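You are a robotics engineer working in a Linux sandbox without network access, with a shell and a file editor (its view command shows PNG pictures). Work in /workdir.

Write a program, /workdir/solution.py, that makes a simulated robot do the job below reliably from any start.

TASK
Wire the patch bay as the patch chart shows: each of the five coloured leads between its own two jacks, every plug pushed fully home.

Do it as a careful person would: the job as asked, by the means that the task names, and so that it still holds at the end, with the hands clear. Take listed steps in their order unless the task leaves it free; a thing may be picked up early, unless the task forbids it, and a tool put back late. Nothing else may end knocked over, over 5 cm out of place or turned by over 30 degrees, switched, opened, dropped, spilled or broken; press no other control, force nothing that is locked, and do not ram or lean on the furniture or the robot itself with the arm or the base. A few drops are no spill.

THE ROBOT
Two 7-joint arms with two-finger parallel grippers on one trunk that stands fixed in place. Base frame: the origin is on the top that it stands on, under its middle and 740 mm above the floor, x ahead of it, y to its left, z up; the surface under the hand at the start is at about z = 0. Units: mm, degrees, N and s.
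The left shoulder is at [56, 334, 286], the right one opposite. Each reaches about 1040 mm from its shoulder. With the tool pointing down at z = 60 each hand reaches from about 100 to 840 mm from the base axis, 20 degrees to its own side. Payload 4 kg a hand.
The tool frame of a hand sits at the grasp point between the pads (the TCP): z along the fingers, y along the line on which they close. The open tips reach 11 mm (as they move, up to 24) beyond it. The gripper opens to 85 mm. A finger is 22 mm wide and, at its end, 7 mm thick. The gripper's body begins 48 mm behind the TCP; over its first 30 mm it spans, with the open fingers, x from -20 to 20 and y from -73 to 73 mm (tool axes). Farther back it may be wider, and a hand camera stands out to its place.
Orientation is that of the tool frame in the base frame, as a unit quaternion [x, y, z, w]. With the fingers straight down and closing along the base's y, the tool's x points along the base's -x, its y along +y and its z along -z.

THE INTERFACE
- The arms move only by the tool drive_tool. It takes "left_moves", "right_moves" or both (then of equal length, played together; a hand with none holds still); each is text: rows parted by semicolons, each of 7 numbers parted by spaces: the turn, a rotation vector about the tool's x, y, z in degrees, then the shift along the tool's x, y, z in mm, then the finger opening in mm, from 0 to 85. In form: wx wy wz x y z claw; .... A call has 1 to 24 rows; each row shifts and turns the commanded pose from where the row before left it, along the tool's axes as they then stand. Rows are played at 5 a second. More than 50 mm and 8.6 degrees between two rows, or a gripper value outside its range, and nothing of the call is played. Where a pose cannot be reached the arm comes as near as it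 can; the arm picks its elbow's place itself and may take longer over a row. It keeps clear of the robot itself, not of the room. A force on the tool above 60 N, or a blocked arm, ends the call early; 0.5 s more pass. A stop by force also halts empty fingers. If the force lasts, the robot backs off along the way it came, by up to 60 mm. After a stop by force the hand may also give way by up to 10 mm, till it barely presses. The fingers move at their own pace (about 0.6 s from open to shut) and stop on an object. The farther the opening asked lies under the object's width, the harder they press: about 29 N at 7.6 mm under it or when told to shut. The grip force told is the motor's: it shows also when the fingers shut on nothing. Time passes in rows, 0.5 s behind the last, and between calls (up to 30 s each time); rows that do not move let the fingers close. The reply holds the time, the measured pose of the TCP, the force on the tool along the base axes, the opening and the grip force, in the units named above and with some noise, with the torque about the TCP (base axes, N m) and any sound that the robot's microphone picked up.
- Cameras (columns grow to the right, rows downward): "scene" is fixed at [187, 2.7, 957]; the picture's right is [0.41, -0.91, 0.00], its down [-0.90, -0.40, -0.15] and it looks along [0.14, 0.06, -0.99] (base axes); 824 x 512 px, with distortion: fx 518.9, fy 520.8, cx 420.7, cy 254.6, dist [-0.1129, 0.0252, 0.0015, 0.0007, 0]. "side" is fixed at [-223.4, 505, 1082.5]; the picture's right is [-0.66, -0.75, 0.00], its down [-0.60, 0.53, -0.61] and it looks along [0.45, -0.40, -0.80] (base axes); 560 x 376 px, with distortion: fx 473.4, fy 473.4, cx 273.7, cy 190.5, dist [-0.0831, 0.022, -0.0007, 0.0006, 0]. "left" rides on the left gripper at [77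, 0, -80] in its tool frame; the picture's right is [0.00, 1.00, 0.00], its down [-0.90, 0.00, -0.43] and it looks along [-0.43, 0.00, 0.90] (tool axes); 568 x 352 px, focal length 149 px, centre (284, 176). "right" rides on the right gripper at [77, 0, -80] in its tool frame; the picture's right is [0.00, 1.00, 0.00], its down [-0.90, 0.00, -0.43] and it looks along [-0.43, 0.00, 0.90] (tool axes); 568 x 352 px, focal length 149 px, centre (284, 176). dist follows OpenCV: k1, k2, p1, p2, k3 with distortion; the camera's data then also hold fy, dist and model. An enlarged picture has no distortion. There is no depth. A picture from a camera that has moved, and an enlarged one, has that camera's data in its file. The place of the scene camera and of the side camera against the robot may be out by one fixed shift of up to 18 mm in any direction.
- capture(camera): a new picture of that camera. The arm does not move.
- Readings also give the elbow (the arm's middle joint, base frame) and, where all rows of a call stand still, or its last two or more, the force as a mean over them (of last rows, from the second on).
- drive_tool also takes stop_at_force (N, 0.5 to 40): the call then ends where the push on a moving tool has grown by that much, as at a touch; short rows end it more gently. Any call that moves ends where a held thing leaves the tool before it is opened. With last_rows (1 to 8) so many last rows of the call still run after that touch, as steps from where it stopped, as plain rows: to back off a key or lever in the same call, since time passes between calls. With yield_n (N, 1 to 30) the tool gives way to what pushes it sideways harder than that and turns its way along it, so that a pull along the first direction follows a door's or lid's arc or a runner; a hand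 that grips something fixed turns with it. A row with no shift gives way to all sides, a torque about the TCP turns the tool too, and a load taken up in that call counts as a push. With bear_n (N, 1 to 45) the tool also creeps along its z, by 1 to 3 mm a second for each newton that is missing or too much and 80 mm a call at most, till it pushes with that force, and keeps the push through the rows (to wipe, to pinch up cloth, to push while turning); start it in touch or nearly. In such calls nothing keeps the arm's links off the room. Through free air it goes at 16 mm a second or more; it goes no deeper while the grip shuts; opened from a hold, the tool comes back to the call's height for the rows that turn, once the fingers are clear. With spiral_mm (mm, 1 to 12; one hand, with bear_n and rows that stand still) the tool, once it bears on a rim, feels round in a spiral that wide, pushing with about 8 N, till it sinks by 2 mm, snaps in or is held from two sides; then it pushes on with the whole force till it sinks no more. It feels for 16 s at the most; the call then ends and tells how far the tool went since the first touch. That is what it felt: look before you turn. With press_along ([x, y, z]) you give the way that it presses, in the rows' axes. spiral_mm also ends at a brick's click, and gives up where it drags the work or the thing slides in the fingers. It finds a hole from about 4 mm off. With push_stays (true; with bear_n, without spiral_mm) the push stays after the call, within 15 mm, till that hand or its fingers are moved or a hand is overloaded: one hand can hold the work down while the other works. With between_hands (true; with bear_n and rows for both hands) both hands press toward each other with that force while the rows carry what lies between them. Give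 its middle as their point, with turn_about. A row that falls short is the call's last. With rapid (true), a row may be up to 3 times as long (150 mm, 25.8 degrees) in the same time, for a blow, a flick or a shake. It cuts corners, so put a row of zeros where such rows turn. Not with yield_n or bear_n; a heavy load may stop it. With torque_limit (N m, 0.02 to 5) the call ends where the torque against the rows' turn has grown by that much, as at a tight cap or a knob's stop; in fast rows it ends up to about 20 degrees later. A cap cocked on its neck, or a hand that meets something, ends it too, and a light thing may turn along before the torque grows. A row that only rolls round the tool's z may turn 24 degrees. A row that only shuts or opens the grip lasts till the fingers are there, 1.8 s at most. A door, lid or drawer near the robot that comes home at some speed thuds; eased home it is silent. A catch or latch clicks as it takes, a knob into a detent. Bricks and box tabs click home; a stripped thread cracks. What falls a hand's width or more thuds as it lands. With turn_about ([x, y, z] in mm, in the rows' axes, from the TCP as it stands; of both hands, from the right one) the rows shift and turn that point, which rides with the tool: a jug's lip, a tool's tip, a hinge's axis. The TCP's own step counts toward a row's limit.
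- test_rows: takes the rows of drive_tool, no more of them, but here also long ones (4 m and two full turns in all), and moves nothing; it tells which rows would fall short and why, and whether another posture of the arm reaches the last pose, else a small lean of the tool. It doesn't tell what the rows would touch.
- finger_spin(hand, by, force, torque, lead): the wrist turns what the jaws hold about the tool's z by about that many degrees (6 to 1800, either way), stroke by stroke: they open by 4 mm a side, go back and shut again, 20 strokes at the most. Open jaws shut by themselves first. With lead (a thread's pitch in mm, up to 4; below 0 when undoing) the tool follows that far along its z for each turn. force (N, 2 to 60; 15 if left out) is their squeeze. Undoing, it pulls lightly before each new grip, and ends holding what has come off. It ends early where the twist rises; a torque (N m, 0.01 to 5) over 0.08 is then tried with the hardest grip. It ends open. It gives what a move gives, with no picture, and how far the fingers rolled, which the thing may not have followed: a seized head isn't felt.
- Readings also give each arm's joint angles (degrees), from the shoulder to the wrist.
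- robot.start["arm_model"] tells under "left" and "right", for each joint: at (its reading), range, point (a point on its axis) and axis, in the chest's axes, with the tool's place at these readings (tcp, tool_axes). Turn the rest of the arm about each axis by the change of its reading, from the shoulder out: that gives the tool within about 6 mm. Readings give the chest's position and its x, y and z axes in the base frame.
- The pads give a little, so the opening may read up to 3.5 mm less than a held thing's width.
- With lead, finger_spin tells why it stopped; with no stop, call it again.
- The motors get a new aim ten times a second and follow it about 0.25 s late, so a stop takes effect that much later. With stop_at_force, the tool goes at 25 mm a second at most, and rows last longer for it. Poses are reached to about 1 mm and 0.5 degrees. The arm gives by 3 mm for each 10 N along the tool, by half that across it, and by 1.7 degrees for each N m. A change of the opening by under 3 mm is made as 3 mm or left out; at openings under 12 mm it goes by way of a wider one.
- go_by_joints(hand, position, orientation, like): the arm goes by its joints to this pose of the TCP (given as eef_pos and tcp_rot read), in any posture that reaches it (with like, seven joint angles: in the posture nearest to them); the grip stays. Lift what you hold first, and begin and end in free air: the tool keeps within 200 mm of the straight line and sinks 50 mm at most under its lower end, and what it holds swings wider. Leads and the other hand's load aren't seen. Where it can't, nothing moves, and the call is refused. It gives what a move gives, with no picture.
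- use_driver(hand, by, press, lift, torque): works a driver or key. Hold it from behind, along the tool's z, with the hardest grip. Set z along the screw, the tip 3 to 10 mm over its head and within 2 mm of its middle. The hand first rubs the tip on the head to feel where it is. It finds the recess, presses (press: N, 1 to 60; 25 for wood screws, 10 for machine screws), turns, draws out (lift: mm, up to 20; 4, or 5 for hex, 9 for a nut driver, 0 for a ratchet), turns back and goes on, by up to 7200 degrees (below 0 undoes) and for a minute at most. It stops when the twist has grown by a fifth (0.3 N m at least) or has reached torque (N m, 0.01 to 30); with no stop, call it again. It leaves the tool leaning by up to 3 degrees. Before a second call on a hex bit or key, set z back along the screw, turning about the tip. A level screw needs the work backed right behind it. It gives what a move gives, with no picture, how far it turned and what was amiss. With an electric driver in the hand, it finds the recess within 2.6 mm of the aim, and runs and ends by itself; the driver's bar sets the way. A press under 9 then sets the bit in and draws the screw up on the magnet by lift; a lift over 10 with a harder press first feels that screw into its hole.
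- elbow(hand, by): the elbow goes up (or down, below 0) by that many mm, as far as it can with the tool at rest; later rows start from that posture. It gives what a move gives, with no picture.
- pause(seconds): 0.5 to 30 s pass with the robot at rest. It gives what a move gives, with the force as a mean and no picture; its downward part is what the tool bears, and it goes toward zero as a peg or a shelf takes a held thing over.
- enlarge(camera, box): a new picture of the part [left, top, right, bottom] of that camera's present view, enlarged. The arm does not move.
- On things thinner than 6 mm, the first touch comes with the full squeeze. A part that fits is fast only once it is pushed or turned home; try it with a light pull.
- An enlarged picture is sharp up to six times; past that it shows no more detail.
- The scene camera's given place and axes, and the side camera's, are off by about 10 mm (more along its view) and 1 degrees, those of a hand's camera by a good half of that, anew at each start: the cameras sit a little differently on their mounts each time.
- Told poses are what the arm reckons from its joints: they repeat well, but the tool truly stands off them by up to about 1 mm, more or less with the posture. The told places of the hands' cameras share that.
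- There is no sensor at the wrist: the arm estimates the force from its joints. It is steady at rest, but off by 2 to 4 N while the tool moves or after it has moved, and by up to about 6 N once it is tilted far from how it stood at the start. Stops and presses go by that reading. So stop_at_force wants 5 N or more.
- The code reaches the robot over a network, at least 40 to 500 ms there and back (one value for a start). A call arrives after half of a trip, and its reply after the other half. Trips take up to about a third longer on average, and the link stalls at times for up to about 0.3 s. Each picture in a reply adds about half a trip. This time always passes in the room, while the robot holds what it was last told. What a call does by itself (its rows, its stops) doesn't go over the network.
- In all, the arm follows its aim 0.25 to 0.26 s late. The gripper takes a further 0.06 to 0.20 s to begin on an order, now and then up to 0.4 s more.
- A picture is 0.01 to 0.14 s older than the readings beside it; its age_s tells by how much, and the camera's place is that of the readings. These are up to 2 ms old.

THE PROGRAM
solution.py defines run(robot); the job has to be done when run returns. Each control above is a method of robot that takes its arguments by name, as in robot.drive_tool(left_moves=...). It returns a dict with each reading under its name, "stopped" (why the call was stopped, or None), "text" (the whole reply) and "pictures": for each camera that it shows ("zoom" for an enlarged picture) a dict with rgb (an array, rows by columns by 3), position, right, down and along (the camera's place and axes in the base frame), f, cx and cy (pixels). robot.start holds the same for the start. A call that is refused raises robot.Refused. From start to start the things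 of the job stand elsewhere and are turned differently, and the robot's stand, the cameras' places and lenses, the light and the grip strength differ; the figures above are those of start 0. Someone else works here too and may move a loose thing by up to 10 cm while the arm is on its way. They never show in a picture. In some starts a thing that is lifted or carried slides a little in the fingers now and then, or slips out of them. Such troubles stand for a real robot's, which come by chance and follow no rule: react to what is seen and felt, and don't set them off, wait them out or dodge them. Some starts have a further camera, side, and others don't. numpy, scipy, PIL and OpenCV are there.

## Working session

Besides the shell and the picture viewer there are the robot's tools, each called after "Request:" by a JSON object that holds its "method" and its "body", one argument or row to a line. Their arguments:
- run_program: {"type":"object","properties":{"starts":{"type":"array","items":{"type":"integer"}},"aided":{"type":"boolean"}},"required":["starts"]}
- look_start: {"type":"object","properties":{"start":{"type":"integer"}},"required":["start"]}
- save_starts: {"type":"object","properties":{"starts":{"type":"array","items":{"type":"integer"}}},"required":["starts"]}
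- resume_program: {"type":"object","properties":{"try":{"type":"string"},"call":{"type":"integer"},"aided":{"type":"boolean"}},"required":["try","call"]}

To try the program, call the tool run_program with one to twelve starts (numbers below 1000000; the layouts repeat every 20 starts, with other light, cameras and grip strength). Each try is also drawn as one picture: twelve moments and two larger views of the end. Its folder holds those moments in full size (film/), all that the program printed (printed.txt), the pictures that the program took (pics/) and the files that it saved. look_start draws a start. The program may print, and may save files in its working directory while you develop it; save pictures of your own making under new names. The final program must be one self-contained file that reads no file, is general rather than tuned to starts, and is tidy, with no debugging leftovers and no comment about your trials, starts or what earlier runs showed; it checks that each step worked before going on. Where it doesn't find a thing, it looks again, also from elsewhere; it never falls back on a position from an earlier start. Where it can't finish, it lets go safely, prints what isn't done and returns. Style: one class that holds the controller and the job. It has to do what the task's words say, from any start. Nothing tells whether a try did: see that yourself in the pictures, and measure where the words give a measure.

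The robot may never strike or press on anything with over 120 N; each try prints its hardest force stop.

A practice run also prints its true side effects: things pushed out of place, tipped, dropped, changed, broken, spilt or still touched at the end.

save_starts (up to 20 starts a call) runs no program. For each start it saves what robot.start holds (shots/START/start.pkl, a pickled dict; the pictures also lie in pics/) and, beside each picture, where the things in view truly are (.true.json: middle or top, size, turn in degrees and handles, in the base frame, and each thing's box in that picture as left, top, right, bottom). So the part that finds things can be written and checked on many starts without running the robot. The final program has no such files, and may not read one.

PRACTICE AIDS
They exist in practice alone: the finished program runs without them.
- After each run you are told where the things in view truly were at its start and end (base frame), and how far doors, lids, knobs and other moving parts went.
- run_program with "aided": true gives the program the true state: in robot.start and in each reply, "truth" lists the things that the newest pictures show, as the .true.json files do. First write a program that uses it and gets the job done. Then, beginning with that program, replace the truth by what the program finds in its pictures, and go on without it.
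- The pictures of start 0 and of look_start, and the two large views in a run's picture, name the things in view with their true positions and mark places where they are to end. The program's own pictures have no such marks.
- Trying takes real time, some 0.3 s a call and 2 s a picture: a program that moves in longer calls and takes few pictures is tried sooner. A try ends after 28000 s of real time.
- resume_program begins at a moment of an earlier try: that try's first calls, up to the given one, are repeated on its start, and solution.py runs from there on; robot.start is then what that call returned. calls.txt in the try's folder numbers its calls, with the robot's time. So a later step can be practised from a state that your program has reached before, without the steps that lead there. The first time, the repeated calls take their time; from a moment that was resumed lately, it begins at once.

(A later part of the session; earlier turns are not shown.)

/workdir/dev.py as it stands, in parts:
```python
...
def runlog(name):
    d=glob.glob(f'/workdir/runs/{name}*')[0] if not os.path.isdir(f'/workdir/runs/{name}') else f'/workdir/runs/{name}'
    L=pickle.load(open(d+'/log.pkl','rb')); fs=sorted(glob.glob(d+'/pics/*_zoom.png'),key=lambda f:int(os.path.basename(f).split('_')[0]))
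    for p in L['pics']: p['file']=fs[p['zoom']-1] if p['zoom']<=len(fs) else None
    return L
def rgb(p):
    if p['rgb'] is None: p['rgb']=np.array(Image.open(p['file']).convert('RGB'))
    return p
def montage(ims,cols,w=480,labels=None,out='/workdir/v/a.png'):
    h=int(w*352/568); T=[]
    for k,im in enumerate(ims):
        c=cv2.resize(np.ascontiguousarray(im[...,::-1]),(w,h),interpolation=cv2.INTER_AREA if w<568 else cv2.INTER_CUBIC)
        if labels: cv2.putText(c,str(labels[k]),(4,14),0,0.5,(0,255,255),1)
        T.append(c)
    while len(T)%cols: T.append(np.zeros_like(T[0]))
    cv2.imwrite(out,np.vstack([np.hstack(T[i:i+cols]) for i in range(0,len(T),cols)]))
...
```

```bash
cd /workdir && cat src/d_see.py; cat lg.sh; ls runs | tail -14
```

```text
    # ------------------------------------------------------------ pictures

    def corrected(self, picture, mount):
        """The picture with its camera's place and axes set right by a mount's shift and turn."""
        axes = np.column_stack([picture["right"], picture["down"], picture["along"]])
        right, down, along = (axes @ Rotation.from_rotvec(mount[3:], degrees=True).as_matrix()).T
        return dict(picture, position=picture["position"] + axes @ mount[:3], right=right, down=down, along=along)

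    def told_camera(self, hand):
        """The hand's camera as it stands now, from its place on the tool at the start."""
        start = self.robot.start
        first = start["pictures"][hand]
        place, axes = self.tool(hand)
        turn = axes @ Rotation.from_quat(start[hand + "_tcp_rot"]).as_matrix().T
        return dict(first, position=place + turn @ (first["position"] - start[hand + "_eef_pos"]),
                    **{axis: turn @ first[axis] for axis in ("right", "down", "along")})

    def photograph(self, hand, points, radius):
        """An enlarged picture of these points and of what lies within the radius round them."""
        mount = self.mounts.get(hand, np.zeros(6))
        camera = self.corrected(self.told_camera(hand), mount)
        around = np.reshape(points, (-1, 1, 3)) + radius * np.array(
            [camera["right"], -camera["right"], camera["down"], -camera["down"]])
        pixels = project(camera, around.reshape(-1, 3))
        size = np.array(camera["rgb"].shape[1::-1], float)
        low, high = np.clip(pixels.min(0), 0, size), np.clip(pixels.max(0), 0, size)
        half = size / 2 * np.clip(((high - low) / size).max(), 1 / 6, 1)
        middle = np.clip((low + high) / 2, half, size - half)
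        box = [int(x) for x in np.rint(np.r_[middle - half, middle + half])]
        told = self.ask("enlarge", camera=hand, box=box)["pictures"]["zoom"]
        return dict(self.corrected(told, mount), cast=self.casts.get(hand))

    def views_of(self, hand, target, distance, slants=(0.0, 20.0, 35.0), sweep=0.0):
        """Options that hold the hand's camera this far from a target and then sweep it sideways."""
        options = []
        for heading in self.stance(hand)[3] + np.arange(-180.0, 180.0, 22.5):
            for slant in slants:
                stance = stance_with(CAMERA_AT + [0, 0, distance], target, heading, slant)
                route = side_steps(stance, sweep)
                if self.route_clearance(hand, route) > 10:
                    options.append({"route": route, "cost": slant / 30 + self.loop_cost(stance[None])[0]})
        return options

    def fresh_view(self, hand, options, seen_from):
        """Goes to the view that differs most from the last few, and adds it to them; False if there is none."""
        for option in options if seen_from else ():
            apart = Rotation.from_matrix(axes_of(option["route"][0])) * Rotation.concatenate(seen_from[-4:]).inv()
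            option["cost"] = -np.minimum(np.degrees(apart.magnitude()), 100).min() / 15
        plan = self.choose(hand, options)
        if plan:
            self.begin(plan)
            seen_from.append(Rotation.from_matrix(self.tool(hand)[1]))
        return bool(plan)

    def search(self, score, start, spread, rounds=12, count=200):
        """Climbs a score by random trials in a narrowing cloud; the best trial and its score."""
        best, cloud = np.array(start, float), np.diag(np.square(spread, dtype=float))
        for _ in range(rounds):
            trials = self.random.multivariate_normal(best, cloud, count)
            trials[0] = best
            scores = score(trials)
            order = np.argsort(-scores)
            steps = trials[order[:count // 8]] - best
            best, cloud = trials[order[0]], 0.25 * cloud + 0.6 * steps.T @ steps / len(steps)
        return best, scores[order[0]]

    # ------------------------------------------------------------ the bay

    @staticmethod
    def ring_map(grey, step):
        """How much each pixel of a top view looks like the middle of a jack, from -1 to 1."""
        reach = int(11 / step)
        radius = np.hypot(*np.mgrid[-reach:reach + 1, -reach:reach + 1]) * step
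        ring = (ramp(radius, 2.7, 4.3) * ramp(radius, 8.8, 7.2)).astype(np.float32)
        seen = cv2.erode((grey > 0).astype(np.float32), np.ones(radius.shape))
        return np.pad(cv2.matchTemplate(grey, ring, cv2.TM_CCOEFF_NORMED), reach) * seen

    def find_bay(self, picture, middle, half):
        """The bay's x, y and heading from its grid of jacks, the share of them that show, and the grid's scale.

        Where an end of the grid is hidden, so that it fits in two places, the one nearer the middle counts.
        """
        step = 1.5
        points = grid(np.add(half, 114), step) + np.r_[middle, BAY_TOP]
        rings = ramp(self.ring_map(sample(picture, log_grey(picture), points), step), 0.35, 0.75)
        rings = cv2.GaussianBlur(cv2.dilate(rings, np.ones((3, 3))), (0, 0), 0.7)
        edge, (rows, cols) = int(114 / step), rings.shape
        doubt = 0.05 * ramp(np.linalg.norm(points[edge:-edge, edge:-edge, :2] - middle, axis=-1), 12, 30)
        best = (None, -1.0, 1.0)
        for heading in np.arange(-200.0, -20.0, 1.5):
            for scale in (0.92, 0.96, 1.0, 1.04, 1.08):
                offsets = np.rint(scale * JACKS @ turned(heading).T / step).astype(int)
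                total = sum(rings[edge + j:rows - edge + j, edge + i:cols - edge + i] for i, j, _ in offsets)
                _, share, _, (col, row) = cv2.minMaxLoc(total / len(JACKS) - doubt)
                if share > best[1]:
                    best = (np.r_[points[row + edge, col + edge, :2], heading], share, scale)
        return best

    def ring_sightings(self, picture, bay, scale):
        """The jacks that show plainly in a picture, and their pixels."""
        step, axes = 0.33, turned(bay[2])
        marks, pixels = [], []
        for jack in JACKS:
            middle = np.r_[bay[:2], BAY_TOP] + scale * axes @ jack
            grey = sample(picture, log_grey(picture), middle + scale * grid((19, 19), step) @ axes.T)
            quality, offset = self.peak(self.ring_map(grey, step))
            if quality > 0.7 and grey.min() > 0:
                marks.append(jack)
                pixels.append(project(picture, middle + scale * axes @ np.r_[offset * step, 0]))
        return np.reshape(marks, (-1, 3)), np.reshape(pixels, (-1, 2))

    @staticmethod
    def peak(match):
        """The height of a map's peak and its place from the map's middle, to a part of a pixel."""
        _, height, _, (col, row) = cv2.minMaxLoc(match)
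        if not (0 < row < match.shape[0] - 1 and 0 < col < match.shape[1] - 1):
            return 0.0, np.zeros(2)
        lines = np.array([match[row, col - 1:col + 2], match[row - 1:row + 2, col]])
        fine = (lines[:, 2] - lines[:, 0]) / np.maximum(4 * lines[:, 1] - 2 * lines[:, 0] - 2 * lines[:, 2], 1e-9)
        return height, [col, row] + fine - (np.array(match.shape[::-1]) - 1) / 2

    @staticmethod
    def top_points(pose, marks):
        """Marks of the bay's top in the base frame, for a pose of x, y, heading, rise and two tilts."""
        tilt = Rotation.from_rotvec([pose[4], pose[5], 0], degrees=True).as_matrix()
        return np.r_[pose[:2], BAY_TOP + pose[3]] + marks @ (turned(pose[2]) @ tilt).T

    def calibrate(self, hand):
        """Looks at the jacks from several sides and works out how the hand's camera sits on its mount."""
        sightings, seen_from = [], []
        for count in range(12):
            distance, slants = (230.0, (-40.0, -30.0)) if count % 2 else (290.0, (0.0, 20.0, 35.0))
            if not self.fresh_view(hand, self.views_of(hand, self.on_bay(np.zeros(3)), distance, slants), seen_from):
                continue
            for radius in (60.0, 170.0):
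                picture = self.photograph(hand, self.on_bay(JACKS), radius)
                bay, share, scale = self.find_bay(picture, self.bay[:2], (130, 130))
                if share > 0.6:
                    self.bay = bay
                    marks, pixels = self.ring_sightings(picture, bay, scale)
                    sightings += [(picture, marks, pixels)] * (len(marks) >= 6)
                    break
            if len(sightings) >= 6 and self.fit_mount(hand, sightings[-6:], 0.1 + 0.07 * count):
                return True
        return False

    def fit_mount(self, hand, sightings, allowed):
        """Fits the camera's mount and the bay's pose to sightings of the jacks; False if one is off by more pixels."""
        def misses(x):
            return [(project(self.corrected(picture, x[:6]), self.top_points(x[6:], marks)) - pixels).ravel()
                    for picture, marks, pixels in sightings]

        def misfit(x):
            return np.r_[np.concatenate(misses(x)), x[:3] / 20, x[3:6] / 3, x[9] / 1.5, x[10:] / 0.5]

        x = least_squares(misfit, np.r_[np.zeros(6), self.bay, np.zeros(3)], loss="soft_l1").x
        sightings = [(picture, *self.ring_sightings(self.corrected(picture, x[:6]), x[6:9], 1.0))
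                     for picture, _, _ in sightings]
        x = least_squares(misfit, x, loss="soft_l1", f_scale=0.5).x
        self.last_quality = [np.abs(miss).mean() if len(miss) else 9 for miss in misses(x)]
        if any(len(miss) < 8 or np.abs(miss).mean() > allowed for miss in misses(x)):
            return False
        self.mounts[hand], self.bay = x[:6], x[6:9]
        pictures = [self.corrected(picture, x[:6]) for picture, _, _ in sightings]
        self.learn_top(hand, pictures, self.top_points(x[6:], TOP_SPOTS))
        return True

    def learn_top(self, hand, pictures, points):
        """Notes the camera's cast on the bay's grey top and, the first time, the print on that top."""
        colours = np.vstack([sample(picture, picture["rgb"], points[::8, ::8]).reshape(-1, 3) for picture in pictures])
        self.casts[hand] = np.median(log_hue(colours[colours.max(1) > 0])[:2], 1)
        if self.print_map is None:
            details = [fine_detail(sample(picture, log_grey(picture), points), 4 / MAP_STEP) for picture in pictures]
            self.print_map = np.mean(details, 0).astype(np.float32)

    def match_top(self, picture, known, corner, bay, reach, shrink):
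        """How well a known piece of the bay's top, from this corner on, fits a picture near a pose; and the best shift."""
        step = MAP_STEP * shrink
        known = cv2.GaussianBlur(known, (0, 0), shrink / 2)[::shrink, ::shrink]
        border = int(reach / step)
        rows, cols = np.mgrid[-border:known.shape[0] + border, -border:known.shape[1] + border] * step
        points = self.top_points(np.r_[bay, 0, 0, 0], corner + np.stack([cols, rows, 0 * rows], -1))
        grey = cv2.GaussianBlur(log_grey(picture), (0, 0), shrink / 3)
        seen = fine_detail(sample(picture, grey, points), 4 / step)
        energy = cv2.matchTemplate(seen * seen, np.ones_like(known), cv2.TM_CCORR)
        own = np.sum(known * known)
        quality, offset = self.peak(cv2.matchTemplate(seen, known, cv2.TM_CCORR) / np.sqrt(own * np.maximum(energy, own)))
        return quality, (turned(bay[2]) @ np.r_[offset * step, 0])

    def best_match(self, picture, reach, most_turn, turn_step):
        """The pose round the bay's last in which its print fits a picture best, and how well.

        What repeats from jack to jack counts less, so that a shift by one jack fits plainly worse.
        """
        phases = np.arange(self.print_map.shape[1]) % round(JACK_PITCH / MAP_STEP)
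        repeats = np.column_stack([self.print_map[:, phases == phase].mean(1) for phase in np.unique(phases)])
        known = self.print_map - 0.6 * repeats[:, phases]
        poses = self.bay + np.outer(np.arange(-most_turn, most_turn + 0.1, turn_step), UP)
        qualities, shifts = zip(*(self.match_top(picture, known, TOP_SPOTS[0, 0], pose, reach, 3) for pose in poses))
        best = 1 + int(np.argmax(qualities[1:-1]))
        before, high, after = qualities[best - 1:best + 2]
        turn = turn_step * np.clip((after - before) / max(4 * high - 2 * before - 2 * after, 1e-6), -1, 1)
        return poses[best] + shifts[best] + turn * UP, high

    def track_bay(self, picture, least=0.13):
        """Brings the bay's pose up to date from a picture; False if it doesn't show.

        A faint fit will do where it was last seen; elsewhere the fit has to be plain and better.
        """
        near, quality = self.best_match(picture, 9, 5, 1.0)
        far, better = self.best_match(picture, 140, 9 if quality > 0.36 else 90, 1.5)
        self.last_quality = (quality, better)
        if better > max(quality + 0.07, 0.25, least):
            self.bay = far
        elif quality > least:
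            self.bay = near
        else:
            return False
        return True

    def look_for_bay(self, hand):
        """Checks on the bay from where the hand is, far round its last pose if need be; whether it shows."""
        camera = self.told_camera(hand)
        sights = unit(self.on_bay(JACKS) - camera["position"])
        if np.mean((sights[:, 2] < -0.5) & (sights @ camera["along"] > 0.6)) < 0.5:
            return False
        return self.track_bay(self.photograph(hand, self.on_bay(JACKS), 130.0), least=0.18)

    def jack_places(self, picture):
        """Where the jacks are, in height too, from how the pieces of the bay's print lie in a picture."""
        marks, pixels, size = [], [], int(32 / MAP_STEP)
        for row, col in product(*(range(0, count - size + 1, size // 2) for count in self.print_map.shape)):
            piece, spots = (each[row:row + size, col:col + size] for each in (self.print_map, TOP_SPOTS))
            if np.square(piece).mean() > 0.08:
                quality, shift = self.match_top(picture, piece, spots[0, 0], self.bay, 4, 1)
                if quality > 0.6:
                    marks.append(np.average(spots.reshape(-1, 3), 0, np.square(piece).ravel()))
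                    pixels.append(project(picture, self.on_bay(marks[-1]) + shift))
        marks, pixels = np.reshape(marks, (-1, 3)), np.reshape(pixels, (-1, 2))

        def misfit(pose):
            return np.r_[(project(picture, self.top_points(pose, marks)) - pixels).ravel(),
                         (pose[:3] - self.bay) / [4, 4, 2], pose[3] / 1.5, pose[4:] / 0.3]

        pose = least_squares(misfit, np.r_[self.bay, 0, 0, 0], loss="soft_l1", f_scale=0.5).x
        self.last_quality = (len(marks), pose[3], np.median(np.abs(misfit(pose))))
        return self.top_points(pose, JACKS)

    # ------------------------------------------------------------ the chart

    @staticmethod
    def on_chart(charts, spots):
        """Spots of the chart's face, counted from the middle of its diagram, for a batch of chart poses."""
        up_face = spots[:, 1] + CHART_PANEL_AT
        local = np.column_stack([spots[:, 0], up_face * np.sin(CHART_LEAN), up_face * np.cos(CHART_LEAN)])
        return (charts * [1, 1, 0])[:, None] + local @ turned(charts[:, 2]).transpose(0, 2, 1)

    def find_chart(self, pictures):
        """The chart's x, y and heading, from its dark diagram on the pale card, and how plainly it shows."""
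        along = np.linspace(-0.9, 0.9, 8)
        rim = np.vstack([[(t, s) for t in along for s in (-1, 1)], [(s, t) for t in along[1:-1] for s in (-1, 1)]])
        normals = np.where(np.abs(rim) == 1, rim, 0)
        dark = [rim * CHART_PANEL_HALF - normals * inset for inset in (3, 8)]
        pale = [rim * CHART_PANEL_HALF + normals * [wide, high] for wide, high in ((4, 3), (30, 5), (65, 4))]
        greys = [cv2.GaussianBlur(log_grey(picture), (0, 0), 1.0) for picture in pictures]

        def score(charts):
            total = 0.0
            for picture, grey in zip(pictures, greys):
                inside = sample(picture, grey, self.on_chart(charts, np.vstack(dark))).reshape(len(charts), 2, -1)
                outside = sample(picture, grey, self.on_chart(charts, np.vstack(pale))).reshape(len(charts), 3, -1)
                contrast = ramp(outside[:, :, None] - inside[:, None], 0.1, 0.8) * (inside[:, None] > 0)
                total = total + contrast.mean((1, 2, 3))
            return total / len(pictures)

        aside, behind, turn = np.meshgrid(np.arange(-260, 261, 20), np.arange(90, 350, 6), np.arange(-21, 22, 6))
        places = self.on_bay(np.stack([aside, behind, 0 * turn], -1).reshape(-1, 3))
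        charts = np.column_stack([places[:, :2], self.bay[2] + turn.ravel()])
        starts = charts[np.argsort(-score(charts))[:4]]
        return max((self.search(score, start, [8, 8, 3]) for start in starts), key=lambda found: found[1])

    def read_chart(self, picture):
        """Each colour's two jacks, from the dots of the diagram; None if they don't read plainly."""
        spots = (CHART_DOTS[:, None] + grid((3, 3), 1.5)[..., :2].reshape(-1, 2)).reshape(-1, 2)
        colours = sample(picture, picture["rgb"], self.on_chart(self.chart[None], spots)).reshape(len(JACKS), -1, 3)
        red, blue, light = log_hue(np.median(colours, 1), picture["cast"])
        names = list(HUES)
        hues = np.array([HUES[name] for name in names for _ in range(2)])
        cost = np.hypot(red[:, None] - hues[:, 0], blue[:, None] - hues[:, 1])
        whites = [name == "white" for name in names for _ in range(2)]
        cost[:, whites] += (light.max() - light)[:, None]
        dots, slots = linear_sum_assignment(cost)
        if cost[dots, slots].max() > 0.55:
            return None
        return {name: sorted(dots[slots // 2 == k].tolist()) for k, name in enumerate(names)}

#!/bin/sh
for r in runs/$1*; do echo "== $r"; grep -vE "   hang  off|   caught angle|  show [a-z]* first.*[^D]$|   push \[|survey (left|right) \[[^]]*\]  [a-z ]|  pick (left|right)|refused after|calib" $r/printed.txt | cut -c1-${2:-200}; done
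041_start76
041_start77
042_start77
043_start77
044_start79
044_start80
044_start81
044_start83
044_start86
044_start88
044_start90
044_start93
044_start96
044_start97
```

```bash
cd /workdir && for s in 81 88 97; do echo "=== $s"; ./lg.sh 044_start$s 230; done
```

```text
=== 81
== runs/044_start81
[56 t153 r611] order r0.0 w1.9 g0.3 b0.7 y0.1
[56 t153 r611] WIRE red
[95 t293 r845]   hang NONE off [ 9.   2.6 11.2] tilt 24 fit 0.94 edges 1.59 [1.59, 1.59, 1.59, 1.59, 1.59, 1.59, 1.59, 1.59] true tilt 29 err [ 9.4 -1.7  9. ]
[96 t304 r854]   CATCH FAILED [(89, 40, 185, ''), (90, 40, 233, ''), (92, 40, 273, ''), (94, 40, 286, ''), (96, 40, 285, '')]
[133 t401 r1017]   HOLD  [ 0.6  0.1 -0.9 -0.6  0. ] 1.10 tilt 0.9 true 1 dcentre [1.9 0.7 0.5]
[147 t417 r1050]   PUSH FAILED [[9.6, 20.9, 6.0], [3.4, 16.0, 2.0], [3.2, 19.2, 3.9], [2.4, 21.2, 3.5], [2.4, 25.0, 5.7], [2.2, 28.0, 4.6], [1.6, 30.2, 4.1], [0.7, 31.2, 2.8], [-3.1, 29.0, 0.6], [1.3, 4.6, 19.9, 1.6, -1.4, 9.5]] 0
[150 t421 r1060]   HOLD  [-2.1 -0.2 -4.6 -1.1 -0.7] 0.96 tilt 1.3 true 1 dcentre [1.7 0.5 0.7]
[150 t421 r1060]   LINE UP FAILED 0 [ 375.4  251.1 -130.2] [42.0, -2.55, 0.15] [-2.1 -0.2 -4.6 -1.1 -0.7] 0.96 tilt 1.3 true 1 dcentre [1.7 0.5 0.7] 13.9
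[153 t434 r1084] WIRE red
[153 t434 r1084]   PULL 10
    !! call 158 heard: pop
[183 t519 r1302]   hang NONE off [35.3 17.9 29.9] tilt 45 fit 0.14 edges 0.77 [0.63, 0.67, 0.71, 0.74, 0.75, 0.75, 0.76, 0.77]
[183 t519 r1302]   CATCH FAILED [(174, 14, 559, ''), (176, 41, 284, ''), (178, 41, 285, ''), (180, 40, 117, ''), (182, 41, 143, '')]
[198 t553 r1386]   hang NONE off [ -9.3 -18.9 -17. ] tilt 20 fit 0.24 edges 0.92 [0.76, 0.79, 0.8, 0.8, 0.8, 0.82, 0.83, 0.92]
[199 t558 r1396]   CATCH FAILED [(191, 41, 285, ''), (193, 41, 284, ''), (195, 41, 112, ''), (197, 41, 113, ''), (199, 40, 285, '')]
[225 t618 r1550]   hang NONE off [49.  -3.5 22.9] tilt 48 fit 0.19 edges 0.55 [0.46, 0.47, 0.49, 0.55]
[226 t622 r1557]   CATCH FAILED [(218, 41, 365, ''), (220, 41, 365, ''), (222, 41, 200, ''), (224, 41, 190, ''), (226, 40, 365, '')]
[241 t659 r1651]   hang NONE off [ 19.1   0.4 -39.7] tilt 54 fit 0.18 edges 1.26 [1.17, 1.19, 1.19, 1.22, 1.22, 1.24, 1.24, 1.26]
[242 t666 r1663]   CATCH FAILED [(234, 41, 365, ''), (236, 14, 571, ''), (238, 41, 365, ''), (240, 41, 365, ''), (242, 41, 365, '')]
[267 t740 r1867]   hang NONE off [21.  -3.4 22. ] tilt 23 fit 0.01 edges 0.54 [0.5, 0.5, 0.52, 0.54]
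[268 t745 r1877]   CATCH FAILED [(260, 41, 365, ''), (262, 41, 365, ''), (264, 41, 230, ''), (266, 41, 220, ''), (268, 40, 364, '')]
[281 t774 r1959]   hang NONE off [-36.   -2.5 -14.7] tilt 37 fit 0.07 edges 0.85 [0.77, 0.77, 0.79, 0.79, 0.8, 0.82, 0.83, 0.85]
[282 t780 r1974]   CATCH FAILED [(274, 41, 284, ''), (276, 41, 284, ''), (278, 41, 135, ''), (280, 41, 110, ''), (282, 41, 285, '')]
[291 t800 r2028]   hang NONE off [ 51.8  -2.5 -21.5] tilt 23 fit 0.14 edges 1.18 [1.1, 1.11, 1.11, 1.11, 1.13, 1.14, 1.14, 1.18]
[292 t806 r2040]   CATCH FAILED [(285, 40, 399, ''), (286, 41, 327, ''), (288, 40, 325, ''), (290, 41, 324, ''), (292, 41, 325, '')]
[301 t827 r2108]   hang NONE off [-27.8 -41.5  31.8] tilt 34 fit 0.19 edges 1.21 [1.12, 1.13, 1.14, 1.14, 1.2, 1.21, 1.21, 1.21]
[302 t838 r2126]   CATCH FAILED [(295, 41, 398, ''), (296, 41, 371, ''), (298, 41, 371, ''), (300, 41, 372, ''), (302, 40, 370, '')]
[311 t860 r2201]   hang NONE off [ 78.2   3.4 -37.1] tilt 43 fit 0.20 edges 1.15 [0.99, 0.99, 0.99, 1.03, 1.09, 1.12, 1.12, 1.15]
[312 t867 r2217]   CATCH FAILED [(305, 41, 402, ''), (306, 41, 371, ''), (308, 41, 371, ''), (310, 41, 371, ''), (312, 40, 371, '')]
[317 t889 r2255]   LAID DOWN [205.3 -54.3 207.2]
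[317 t889 r2255] WIRE red
[364 t1017 r2489]   BAY [-2.8  6.3  0.6] [0.58, 0.56] true [([375.0, 252.0, 27.0], -131.0)] [ 374.7  253.6 -131. ]
[370 t1037 r2514] WIRE white
[401 t1119 r2640]   LINE UP FAILED 1 [ 374.7  253.6 -131. ] [60.0, -0.69, 0.15] [-2.4  0.1 -0.8  3.  -0.2] 1.47 tilt 2.9 true 3 dcentre [-0.8 -0.  -1.6] 13.5
[401 t1119 r2640]   HAND OVER
[417 t1167 r2731]   hang NONE off [20.2 15.4 17.7] tilt 21 fit 0.26 edges 0.84 [0.79, 0.8, 0.81, 0.82, 0.83, 0.84, 0.84, 0.84] true tilt 37 err [ 17.7  -9.  -61.4]
[418 t1174 r2738]   CATCH FAILED [(410, 40, 366, ''), (412, 40, 364, ''), (414, 40, 171, ''), (416, 40, 209, ''), (418, 40, 366, '')]
[431 t1203 r2788]   hang NONE off [ 9.5 -1.5 -2.2] tilt 31 fit 0.02 edges 1.36 [1.22, 1.23, 1.24, 1.27, 1.29, 1.31, 1.31, 1.36] true tilt 37 err [14.2 -0.9 -1.7]
[432 t1213 r2795]   CATCH FAILED [(424, 40, 284, ''), (426, 40, 285, ''), (428, 40, 255, ''), (430, 40, 227, ''), (432, 40, 285, '')]
[457 t1287 r2915]   hang NONE off [ 2.4 -1.5  0.3] tilt 36 fit -0.08 edges 1.53 [1.22, 1.24, 1.26, 1.32, 1.34, 1.34, 1.34, 1.53] true tilt 37 err [4.9 0.1 1.4]
[458 t1298 r2924]   CATCH FAILED [(450, 40, 285, ''), (452, 40, 285, ''), (454, 40, 230, ''), (456, 40, 203, ''), (458, 40, 285, '')]
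[497 t1405 r3109] WIRE green
[548 t1545 r3351] WIRE blue
[601 t1686 r3643] WIRE yellow
[617 t1721 r3698]   TAKE FAILED [(609, 23, 400, ''), (609, 23, 399, ''), (612, 23, 98, ''), (613, 23, 98, ''), (615, 23, 108, '')] [214.  148.7   7.3 135.5   0.9]
[623 t1734 r3715] WIRE yellow
[629 t1742 r3729]   TAKE FAILED [(620, 23, 279, ''), (622, 23, 280, ''), (624, 23, 104, ''), (625, 23, 104, ''), (627, 23, 117, '')] [213.7 148.3   7.3 134.7  -0.8]
[635 t1756 r3750] WIRE yellow
[635 t1756 r3753]  CORD PICK right cost 0.1 [332.7  37.   23.5 150.    0.    0. ]
[644 t1802 r3814]   LAID DOWN [216.    9.8 207.4]
[644 t1802 r3814]   FETCHED 18 [(636, 23, 143, ''), (637, 23, 39, ''), (638, 23, 24, ''), (639, 4, 24, ''), (640, 4, 327, ''), (642, 4, 34, ''), (643, 23, 34, ''), (644, 23, 260, '')]
[657 t1832 r3850] inspect 10:0/1.90/1.90 0:0/1.73/1.73 11:1/2.09/2.09 1:0/1.94/1.94 8:1/1.44/1.44 3:1/1.76/1.76 2:1/1.27/1.27 7:1/1.60/1.60   
[657 t1832 r3850] WIRE yellow
[712 t1979 r4087]   BAY [-1.   6.3 -0.2] [0.47, 0.47] true [([375.0, 252.0, 27.0], -131.0)] [ 374.4  253.8 -131.2]
[735 t2060 r4176] inspect 10:0/1.56/1.56 0:0/1.49/1.49 11:0/1.50/1.50 1:0/1.27/1.27 8:0/1.45/1.45 3:0/1.13/1.13 2:1/1.07/1.07 7:0/1.55/1.55 5:0/1.37/1.37 6:0/1.76/1.76   
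[737 t2072 r4184] END seated 10 places 10
=== 88
== runs/044_start88
[58 t153 r620] order r0.0 w1.3 g0.2 b1.3 y0.0
[58 t153 r620] WIRE red
[111 t321 r886] WIRE white
[150 t419 r1064]   ENTER  [-1.4 -9.4] 1 [ 380.2  246.6 -139.8] [54.0, 0.38, 0.11] [ 0.5 -0.8 -1.  -4.2  0. ] 1.46 tilt 4.5 true 2 dcentre [ 0.1 -0.7  0.2]
[158 t427 r1090]   PUSH FAILED [[0.8, 17.9, 7.9], [-1.4, 21.2, 5.1], [-7.6, 14.3, 1.8], [-7.8, 20.8, 0.7], [-8.0, 27.9, 1.8], [-8.1, 35.0, 3.1], [0.8, -0.5, 8.8, -0.4, 2.3, 16.5]] 1 head -105 [ 0.5 -0.8 -1.  -4.2  0. ] 1.46 tilt 4
[161 t430 r1099]   HOLD NONE [  0.1  -0.4  -4.6 -26.   -1.7] 1.03 tilt 26.1 true 3 dcentre [ 3.9 -0.8  6.2]
[163 t432 r1103]   HOLD  [ -2.8  -0.8  -0.1 -22.1  -1.4] 1.11 tilt 22.1 true 4 dcentre [ 0.6 -1.2  9.7]
[166 t435 r1115]   HOLD NONE [ -1.4  -0.6  -1.8 -22.4  -1.8] 1.02 tilt 0.6 true 18 dcentre [ 2.  -0.7  8.1]
[168 t437 r1120]   LINE UP FAILED 1 [ 379.9  246.9 -139.2] [0.46, 0.44] [-7.3 -0.7 -7.9 -3.2 -0.5] 1.48 tilt 18.7 true 18 dcentre [-1.2 -1.   0. ] 14.0
[168 t437 r1120]   HAND OVER
[212 t559 r1338] WIRE green
[267 t696 r1577] WIRE blue
[324 t847 r1846] WIRE yellow
[371 t941 r2065]   WORK FREE True (array([135.7, -38.5]), np.True_) calls 33 [337.2 -95.6 267.7]
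[373 t948 r2085]   BAY [ 0.3 -7.3  1.3] [0.18, 0.22] true [] [ 380.   239.9 -138.1]
[374 t948 r2090]   HOLD  [ 0.1  0.5 -2.7 34.8  0.1] 1.27 tilt 124.1 true 120 dcentre [ 2.2  0.6 -2.7]
[374 t948 r2090]   LIFT [-1.6  0.5 20.  89.8  0.1] [  61.2  100.6  479.3 -155.2   -0.    34.3] None [-3.6, 1.7, -0.1] 13.7
[393 t1016 r2209]   CATCH FAILED [(385, 40, 364, ''), (387, 14, 546, ''), (389, 40, 365, ''), (391, 40, 365, ''), (393, 40, 365, '')]
[403 t1043 r2249]   CATCH FAILED [(396, 40, 400, ''), (397, 40, 285, ''), (399, 40, 285, ''), (401, 40, 286, ''), (403, 40, 284, '')]
[424 t1098 r2332]   HAND OVER
[485 t1272 r2642] inspect 10:0/1.54/1.54 0:0/1.55/1.55 11:0/1.43/1.43 1:0/1.77/1.77 8:0/1.34/1.34 3:0/1.63/1.63 2:0/1.81/1.81 7:0/1.62/1.62 5:0/1.71/1.71 6:0/1.77/1.77   
[487 t1280 r2649] END seated 10 places 5
=== 97
== runs/044_start97
[44 t126 r519] order g0.1 b2.2 w0.2 y0.3 r3.6
[44 t126 r519] WIRE green
[97 t299 r817] WIRE blue
[148 t445 r1075] WIRE white
[163 t478 r1142]   WORK FREE True (array([-68.8, -64. ]), np.True_) calls 2 [-125.2 -115.7   36.5]
[164 t480 r1149]   LIFT None [146.1 207.5 110.6 135.3   0.4  35.2] stopped in row 2 (right hand): the force on the tool changed by as much as was asked; the commanded pose now lies on the row's line, as far along as the tool got [
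[172 t505 r1206] WIRE white
[194 t565 r1361]   WORK FREE True (array([ 24.4, -65.1]), np.True_) calls 12 [  98.5 -261.1  267.5]
[197 t572 r1382]   HOLD  [-1.4 -0.5  3.1 17.9 -0.2] 1.26 tilt 108.5 true 113 dcentre [-1.8 -0.5  4.4]
[197 t572 r1382]   LIFT [-3.1 -0.5 25.8 72.9 -0.2] [   9.2  -13.9  480.  -157.3    0.2   35.6] None [-0.4, -0.6, -1.4] 13.5
[217 t629 r1478]   HAND OVER
[257 t745 r1687] WIRE yellow
[264 t758 r1717]   NOT SIGHTED [array([103.9, -58. ,   7.2, 226.6,   0.5]), array([ 71.6, -42.9,   7.6, 230.8,   1.8])] None
[268 t778 r1762]   WRIGGLE True begin [(265, 24, 170, 'stop'), (266, 24, 140, ''), (267, 24, 110, ''), (268, 24, 261, '')]
[273 t783 r1777] WIRE yellow
[288 t823 r1847]   WORK FREE True (array([ 49.9, -66.8]), np.True_) calls 6 [ 176.2 -235.2  267.6]
[291 t830 r1867]   HOLD  [ 1.5 -0.5  1.2 17.9 -0.5] 1.31 tilt 73.2 true 76 dcentre [-0.7 -0.5  2.9]
[291 t830 r1867]   LIFT [-2.4 -0.5 25.5 72.9 -0.5] [  34.3  -89.1  480.5 -142.1   -0.2    0.3] None [0.9, 0.8, -0.8] 13.5
[311 t894 r1985]   HAND OVER
[329 t950 r2111]   hang NONE off [42.7  5.9 26.8] tilt 42 fit 0.23 edges 0.80 [0.65, 0.69, 0.78, 0.78, 0.79, 0.8, 0.8, 0.8] true tilt 15 err [ 94.  -38.9 -54.7]
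[330 t957 r2119]   CATCH FAILED [(322, 40, 365, ''), (324, 40, 365, ''), (326, 40, 188, ''), (328, 40, 196, ''), (330, 40, 364, '')]
[368 t1067 r2322] WIRE red
[441 t1294 r2718] inspect 3:0/1.79/1.79 8:0/1.67/1.67 7:0/1.40/1.40 2:0/1.38/1.38 1:0/1.90/1.90 11:1/1.96/1.96 6:0/1.71/1.71 5:0/2.07/2.07 0:0/1.54/1.54 10:0/1.55/1.55   
[444 t1305 r2727] END seated 10 places 7
```

```bash
cd /workdir && cat dev.py | head -70; for s in 93 96 80 79 83; do ./lg.sh 044_start$s 200; done
```

```text
import pickle,json,glob,time,sys,types,os
src=''.join(open(f).read() for f in sorted(glob.glob('/workdir/src/[a-y]_*.py')))
exec(compile(src,'solution','exec'))
from PIL import Image
def load(p):
    d=json.load(open(p+'.json')); d={k:(np.array(v) if isinstance(v,list) else v) for k,v in d.items()}
    d['rgb']=np.array(Image.open(p+'.png').convert('RGB')); return d
def truth(i):
    th={}
    for f in sorted(glob.glob(f'/workdir/shots/{i}/pics/*.true.json')):
        for t in json.load(open(f))['things']: th[(t['name'],tuple(t['centre']))]=t
    return list(th.values())
def job(i):
    s=pickle.load(open(f'/workdir/shots/{i%20}/start.pkl','rb')); return PatchBayJob(types.SimpleNamespace(start=s))
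np.set_printoptions(precision=2,suppress=True,linewidth=160)
def runlog(name):
    d=glob.glob(f'/workdir/runs/{name}*')[0] if not os.path.isdir(f'/workdir/runs/{name}') else f'/workdir/runs/{name}'
    L=pickle.load(open(d+'/log.pkl','rb')); fs=sorted(glob.glob(d+'/pics/*_zoom.png'),key=lambda f:int(os.path.basename(f).split('_')[0]))
    for p in L['pics']: p['file']=fs[p['zoom']-1] if p['zoom']<=len(fs) else None
    return L
def rgb(p):
    if p['rgb'] is None: p['rgb']=np.array(Image.open(p['file']).convert('RGB'))
    return p
def montage(ims,cols,w=480,labels=None,out='/workdir/v/a.png'):
    h=int(w*352/568); T=[]
    for k,im in enumerate(ims):
        c=cv2.resize(np.ascontiguousarray(im[...,::-1]),(w,h),interpolation=cv2.INTER_AREA if w<568 else cv2.INTER_CUBIC)
        if labels: cv2.putText(c,str(labels[k]),(4,14),0,0.5,(0,255,255),1)
        T.append(c)
    while len(T)%cols: T.append(np.zeros_like(T[0]))
    cv2.imwrite(out,np.vstack([np.hstack(T[i:i+cols]) for i in range(0,len(T),cols)]))
def show(name,calls,cols=4,w=480):
    P=[p for p in runlog(name)['pics'] if p['call'] in calls and p['file']]
    montage([rgb(p)['rgb'] for p in P],cols,w,[p['call'] for p in P])
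== runs/044_start93
[50 t126 r580] order w0.0 r0.6 g0.3 b0.7 y0.1
[50 t126 r580] WIRE white
[102 t288 r831] WIRE red
[164 t456 r1133] WIRE green
[216 t608 r1398] WIRE blue
[248 t698 r1541]   HAND OVER
[263 t752 r1637]   CATCH FAILED [(255, 40, 400, ''), (257, 40, 364, ''), (259, 40, 365, ''), (261, 40, 364, ''), (263, 40, 365, '')]
[275 t791 r1727]   CATCH FAILED [(267, 40, 400, ''), (269, 40, 285, ''), (271, 40, 285, ''), (273, 40, 285, ''), (275, 40, 285, '')]
[281 t819 r1764]   LAID DOWN [-239.2 -146.6  206.8]
[281 t819 r1764] WIRE blue
[346 t999 r2104] WIRE yellow
[376 t1068 r2273]   WORK FREE True (array([137., -67.]), np.False_) calls 18 [ 326.3 -159.6  267.1]
[379 t1076 r2291]   HOLD  [ 1.7  0.1  0.9 31.9 -0.9] 1.14 tilt 76.7 true 77 dcentre [-1.2 -0.1  0.9]
[379 t1076 r2291]   LIFT [-1.5  0.1 23.7 76.9 -0.9] [  52.5   92.9  480.1 -155.9    0.2   -0.2] None [1.4, -2.3, -1.4] 13.6
[396 t1132 r2393]   HAND OVER
[428 t1221 r2584]   BAY [-4.2 10.8 -4.5] [0.09, 0.39] true [([380.0, 250.0, 27.0], -134.0)] [ 380.   251.9 -134.3]
[465 t1304 r2702] inspect 1:0/1.61/1.61 11:0/2.38/2.38 0:0/1.53/1.53 10:0/1.66/1.66 8:0/1.37/1.37 3:0/1.46/1.46 7:0/1.70/1.70 2:0/1.85/1.85 6:0/1.67/1.67 5:2/2.04/2.01   
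[469 t1315 r2708] END seated 10 places 6
== runs/044_start96
[51 t150 r598] order b0.1 g1.7 w0.2 y0.3 r3.4
[51 t150 r598] WIRE blue
[104 t342 r881] WIRE green
[157 t498 r1137] WIRE white
[219 t694 r1433]   CATCH FAILED [(214, 40, 294, ''), (215, 0, 294, ''), (216, 40, 294, ''), (217, 40, 341, ''), (219, 40, 365, '')]
[265 t825 r1631]   CATCH FAILED [(260, 40, 211, ''), (261, 0, 211, ''), (262, 40, 211, ''), (263, 40, 260, ''), (265, 40, 285, '')]
[311 t970 r1879]   CATCH FAILED [(306, 40, 290, ''), (307, 0, 291, ''), (308, 40, 291, ''), (309, 40, 338, ''), (311, 40, 365, '')]
[348 t1085 r2088] WIRE yellow
[373 t1149 r2239]   WORK FREE True (array([137. ,  18.5]), np.False_) calls 15 [305.4  40.7 198.3]
[375 t1160 r2266]   BAY [15.7 -2.4  7.9] [0.07, 0.38] true [] [284.4  34.  -80. ]
[376 t1160 r2270]   HOLD NONE [-2.8  0.8  5.8 12.3 -0.4] 1.03 tilt 12.4 true 41 dcentre [-5.5  0.8 11.9]
[376 t1160 r2270]   LIFT [  6.9   0.   18.6 110.    0. ] [ 253.5 -285.   480.2  -87.2    0.   -45. ] None [-0.4, 3.2, 1.4] 13.6
[397 t1230 r2405]   hang NONE off [  5.6 -15.1  23.4] tilt 32 fit 0.14 edges 0.84 [0.78, 0.81, 0.82, 0.82, 0.82, 0.84, 0.84, 0.84] true tilt 15 err [ 36.   72.5 -37.2]
[398 t1237 r2411]   CATCH FAILED [(390, 40, 365, ''), (392, 40, 364, ''), (394, 40, 214, ''), (396, 40, 187, ''), (398, 40, 364, '')]
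[416 t1292 r2503]   HAND OVER
[462 t1436 r2742] WIRE red
[535 t1663 r3109] inspect 2:0/1.81/1.81 7:0/1.55/1.55 8:0/1.39/1.39 3:0/2.13/2.13 1:-1/2.07/2.07 11:-1/2.35/2.35 6:0/1.69/1.69 5:2/2.31/2.28 0:0/1.64/1.64 10:2/1.24/1.23   
[537 t1673 r3115] END seated 10 places 5
== runs/044_start80
[46 t135 r572] order g0.1 b1.5 r0.2 w1.8 y0.6
[46 t135 r572] WIRE green
[99 t309 r825] WIRE blue
[151 t452 r1037] WIRE red
[178 t542 r1204]   hang NONE off [64.6 21.8 -6.4] tilt 13 fit 0.21 edges 1.28 [1.25, 1.25, 1.25, 1.25, 1.25, 1.26, 1.28, 1.28] true tilt 7 err [12.9  1.5  5.9]
[179 t550 r1215]   CATCH FAILED [(171, 40, 286, ''), (173, 14, 445, ''), (175, 40, 284, ''), (177, 40, 285, ''), (179, 40, 286, '')]
[217 t654 r1382] WIRE white
[246 t747 r1540]   CATCH FAILED [(238, 40, 285, ''), (240, 14, 500, ''), (242, 40, 285, ''), (244, 40, 284, ''), (246, 40, 285, '')]
[264 t796 r1616]   CATCH FAILED [(256, 40, 365, ''), (258, 14, 547, ''), (260, 40, 365, ''), (262, 40, 364, ''), (264, 40, 365, '')]
[294 t887 r1789]   HAND OVER
[336 t1001 r2046] WIRE yellow
[370 t1075 r2234]   WORK FREE True (array([104.6, -64.4]), np.True_) calls 21 [ 249.9 -154.3  198.3]
[373 t1086 r2260]   HOLD  [ 1.5 -0.3 -0.4 15.   0.5] 1.44 tilt 104.2 true 104 dcentre [-0.9  0.1 -1. ]
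[373 t1086 r2260]   LIFT [ 3.1 -0.3 21.5 81.   0.5] [ 129.1 -137.3  479.7 -123.8    0.2   23.2] None [-0.4, -0.4, -0.5] 14.0
[392 t1146 r2362]   HAND OVER
[450 t1319 r2651] inspect 8:1/1.59/1.59 3:0/1.94/1.94 2:0/2.09/2.09 7:0/1.46/1.46 0:0/1.85/1.85 10:0/2.00/2.00 11:0/1.56/1.56 1:0/1.96/1.96 5:0/2.17/2.17 6:0/2.12/2.12   
[452 t1330 r2660] END seated 10 places 5
== runs/044_start79
[43 t123 r182]   BAY [ -2.1 -79.2  -0.2] [0.33, 0.4] true [([270.0, 40.0, 27.0], -91.0)] [267.6 -39.8 -90.9]
[48 t140 r224]   BAY [ 2.3 79.9  0.2] [0.17, 0.61] true [([270.0, 40.0, 27.0], -91.0)] [269.9  40.1 -90.7]
[48 t140 r580] order g0.1 b1.5 r0.2 w1.8 y2.5
[48 t140 r580] WIRE green
[94 t302 r851]   HOLD  [-0.2  0.7 -0.4  0.8 -0.3] 1.09 tilt 0.7 true 0 dcentre [0.6 0.3 0.5]
[102 t324 r883] WIRE blue
[156 t479 r1125] WIRE red
[207 t636 r1375] WIRE white
[257 t777 r1638] WIRE yellow
[325 t977 r1966] inspect 8:1/1.38/1.38 3:0/1.56/1.56 7:0/1.54/1.54 2:0/1.78/1.78 0:0/1.45/1.45 10:0/1.72/1.72 11:0/1.84/1.84 1:-0/1.95/1.95 6:0/1.81/1.81 5:0/2.17/2.17   
[328 t987 r1975] END seated 10 places 5
== runs/044_start83
[46 t136 r200]   BAY [ 7.5  2.8 -0.4] [0.49, 0.49] true [([238.0, 43.0, 27.0], -83.0)] [240.7  44.3 -82.4]
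[46 t136 r656] order b0.2 g1.6 y0.3 r6.3 w2.9
[46 t136 r656] WIRE blue
[100 t326 r934] WIRE green
[154 t484 r1211] WIRE yellow
[210 t652 r1488]   PUSH FAILED [[3.0, 30.4, 0.9], [2.1, 33.6, 0.3], [0.1, -0.2, 7.3, -1.3, 0.0, 11.6]] 6 head 120 [ 1.2  1.1 -0.1  0.7  0.4] 1.26 tilt 0.9 true 0 dcentre [-0.3  1.5 -0.7]
[223 t688 r1566] WIRE red
[235 t718 r1602]   WORK FREE True (array([-137.,   67.]), np.False_) calls 2 [-209.   102.6   42. ]
[238 t735 r1639]   LIFT [-0.6  1.5 24.8 55.4 -0.9] [180.3 299.9 479.8  70.7  -0.3 -44.9] None [0.1, 0.5, 0.7] 14.1
[285 t862 r1897]   WRIGGLE True let_go [(277, 23, 104, 'stop'), (278, 23, 88, ''), (279, 23, 118, 'stop'), (280, 23, 97, ''), (281, 23, 87, 'stop'), (282, 23, 110, 'stop'), (283, 23, 93, ''), (284, 23
[295 t892 r1949] WIRE white
[361 t1087 r2313] inspect 2:0/1.66/1.66 7:0/1.23/1.23 8:0/1.08/1.08 3:0/1.57/1.57 5:0/1.70/1.70 6:0/1.86/1.86 0:0/1.87/1.87 10:0/1.91/1.91 11:0/1.70/1.70 1:0/1.56/1.56   
[364 t1102 r2325] END seated 10 places 5
```

```bash
cd /workdir && export OMP_NUM_THREADS=1 && cat > t1.py <<'E'
from dev import *
ims=[];labs=[]
for name,calls in (("044_start81",range(133,151)),("044_start88",range(150,160)),("044_start83",range(200,212)),("044_start90",[485,502,518,541,557])):
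    for p in runlog(name)['pics']:
        if p['call'] in calls and p['file'] and p['tag']=='stuck':
            ims.append(rgb(p)['rgb']);labs.append(f"{name[-2:]}:{p['call']}")
montage(ims,3,568,labs)
E
python t1.py; grep -n "PUSH FAILED" runs/044_start90/printed.txt | cut -c1-330
```

```text
82:[485 t1340 r2834]   PUSH FAILED [[3.5, 12.4, 3.6], [2.8, 17.0, 4.8], [2.6, 22.1, 4.1], [1.3, 27.1, 2.8], [1.3, 31.4, 2.4], [0.6, 37.1, 4.2], [0.2, 2.6, 15.7, 0.9, -1.4, 7.1]] 1 head 90 [-1.5  0.9 -0.8 -0.4  0.8] 1.34 tilt 1.0 true 1 dcentre [0.8 0.7 2.1]
83:[502 t1375 r2934]   PUSH FAILED [[3.5, 17.8, 3.6], [3.0, 22.5, 3.7], [2.2, 27.1, 3.5], [1.6, 31.2, 4.3], [1.3, 36.7, 4.7], [2.1, 1.7, 13.9, -0.2, -0.6, 12.2]] 1 head 90 [-2.4  0.2 -1.5  0.3  0.4] 1.36 tilt 0.7 true 0 dcentre [0.6 1.1 1.9]
84:[518 t1405 r3032]   PUSH FAILED [[4.2, 19.4, 6.1], [3.5, 24.1, 5.4], [3.1, 29.2, 5.4], [3.0, 34.5, 4.7], [1.4, 2.0, 12.8, -1.4, -2.7, 10.7]] 1 head 90 [-2.   0.4 -1.9  0.2  0.7] 1.32 tilt 0.5 true 0 dcentre [0.7 0.4 1.8]
86:[541 t1444 r3126]   PUSH FAILED [[2.9, 16.4, 4.0], [1.2, 21.2, 4.0], [0.5, 24.9, 3.6], [0.1, 30.9, 3.1], [-0.3, 33.9, 3.5], [-0.2, 2.1, 12.5, 1.3, -1.5, 10.3]] 1 head 90 [-2.1  0.5 -1.8  0.5  0.7] 1.37 tilt 0.7 true 0 dcentre [0.6 0.4 2.1]
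87:[557 t1476 r3211]   PUSH FAILED [[4.4, 19.7, 2.5], [3.9, 24.4, 2.1], [3.7, 30.2, 3.3], [3.4, 35.0, 3.0], [0.8, 1.1, 13.1, 0.2, -0.5, 13.2]] 1 head 90 [-2.2  0.8 -1.9  0.8  0.5] 1.41 tilt 0.9 true 1 dcentre [0.4 0.4 2.3]
```

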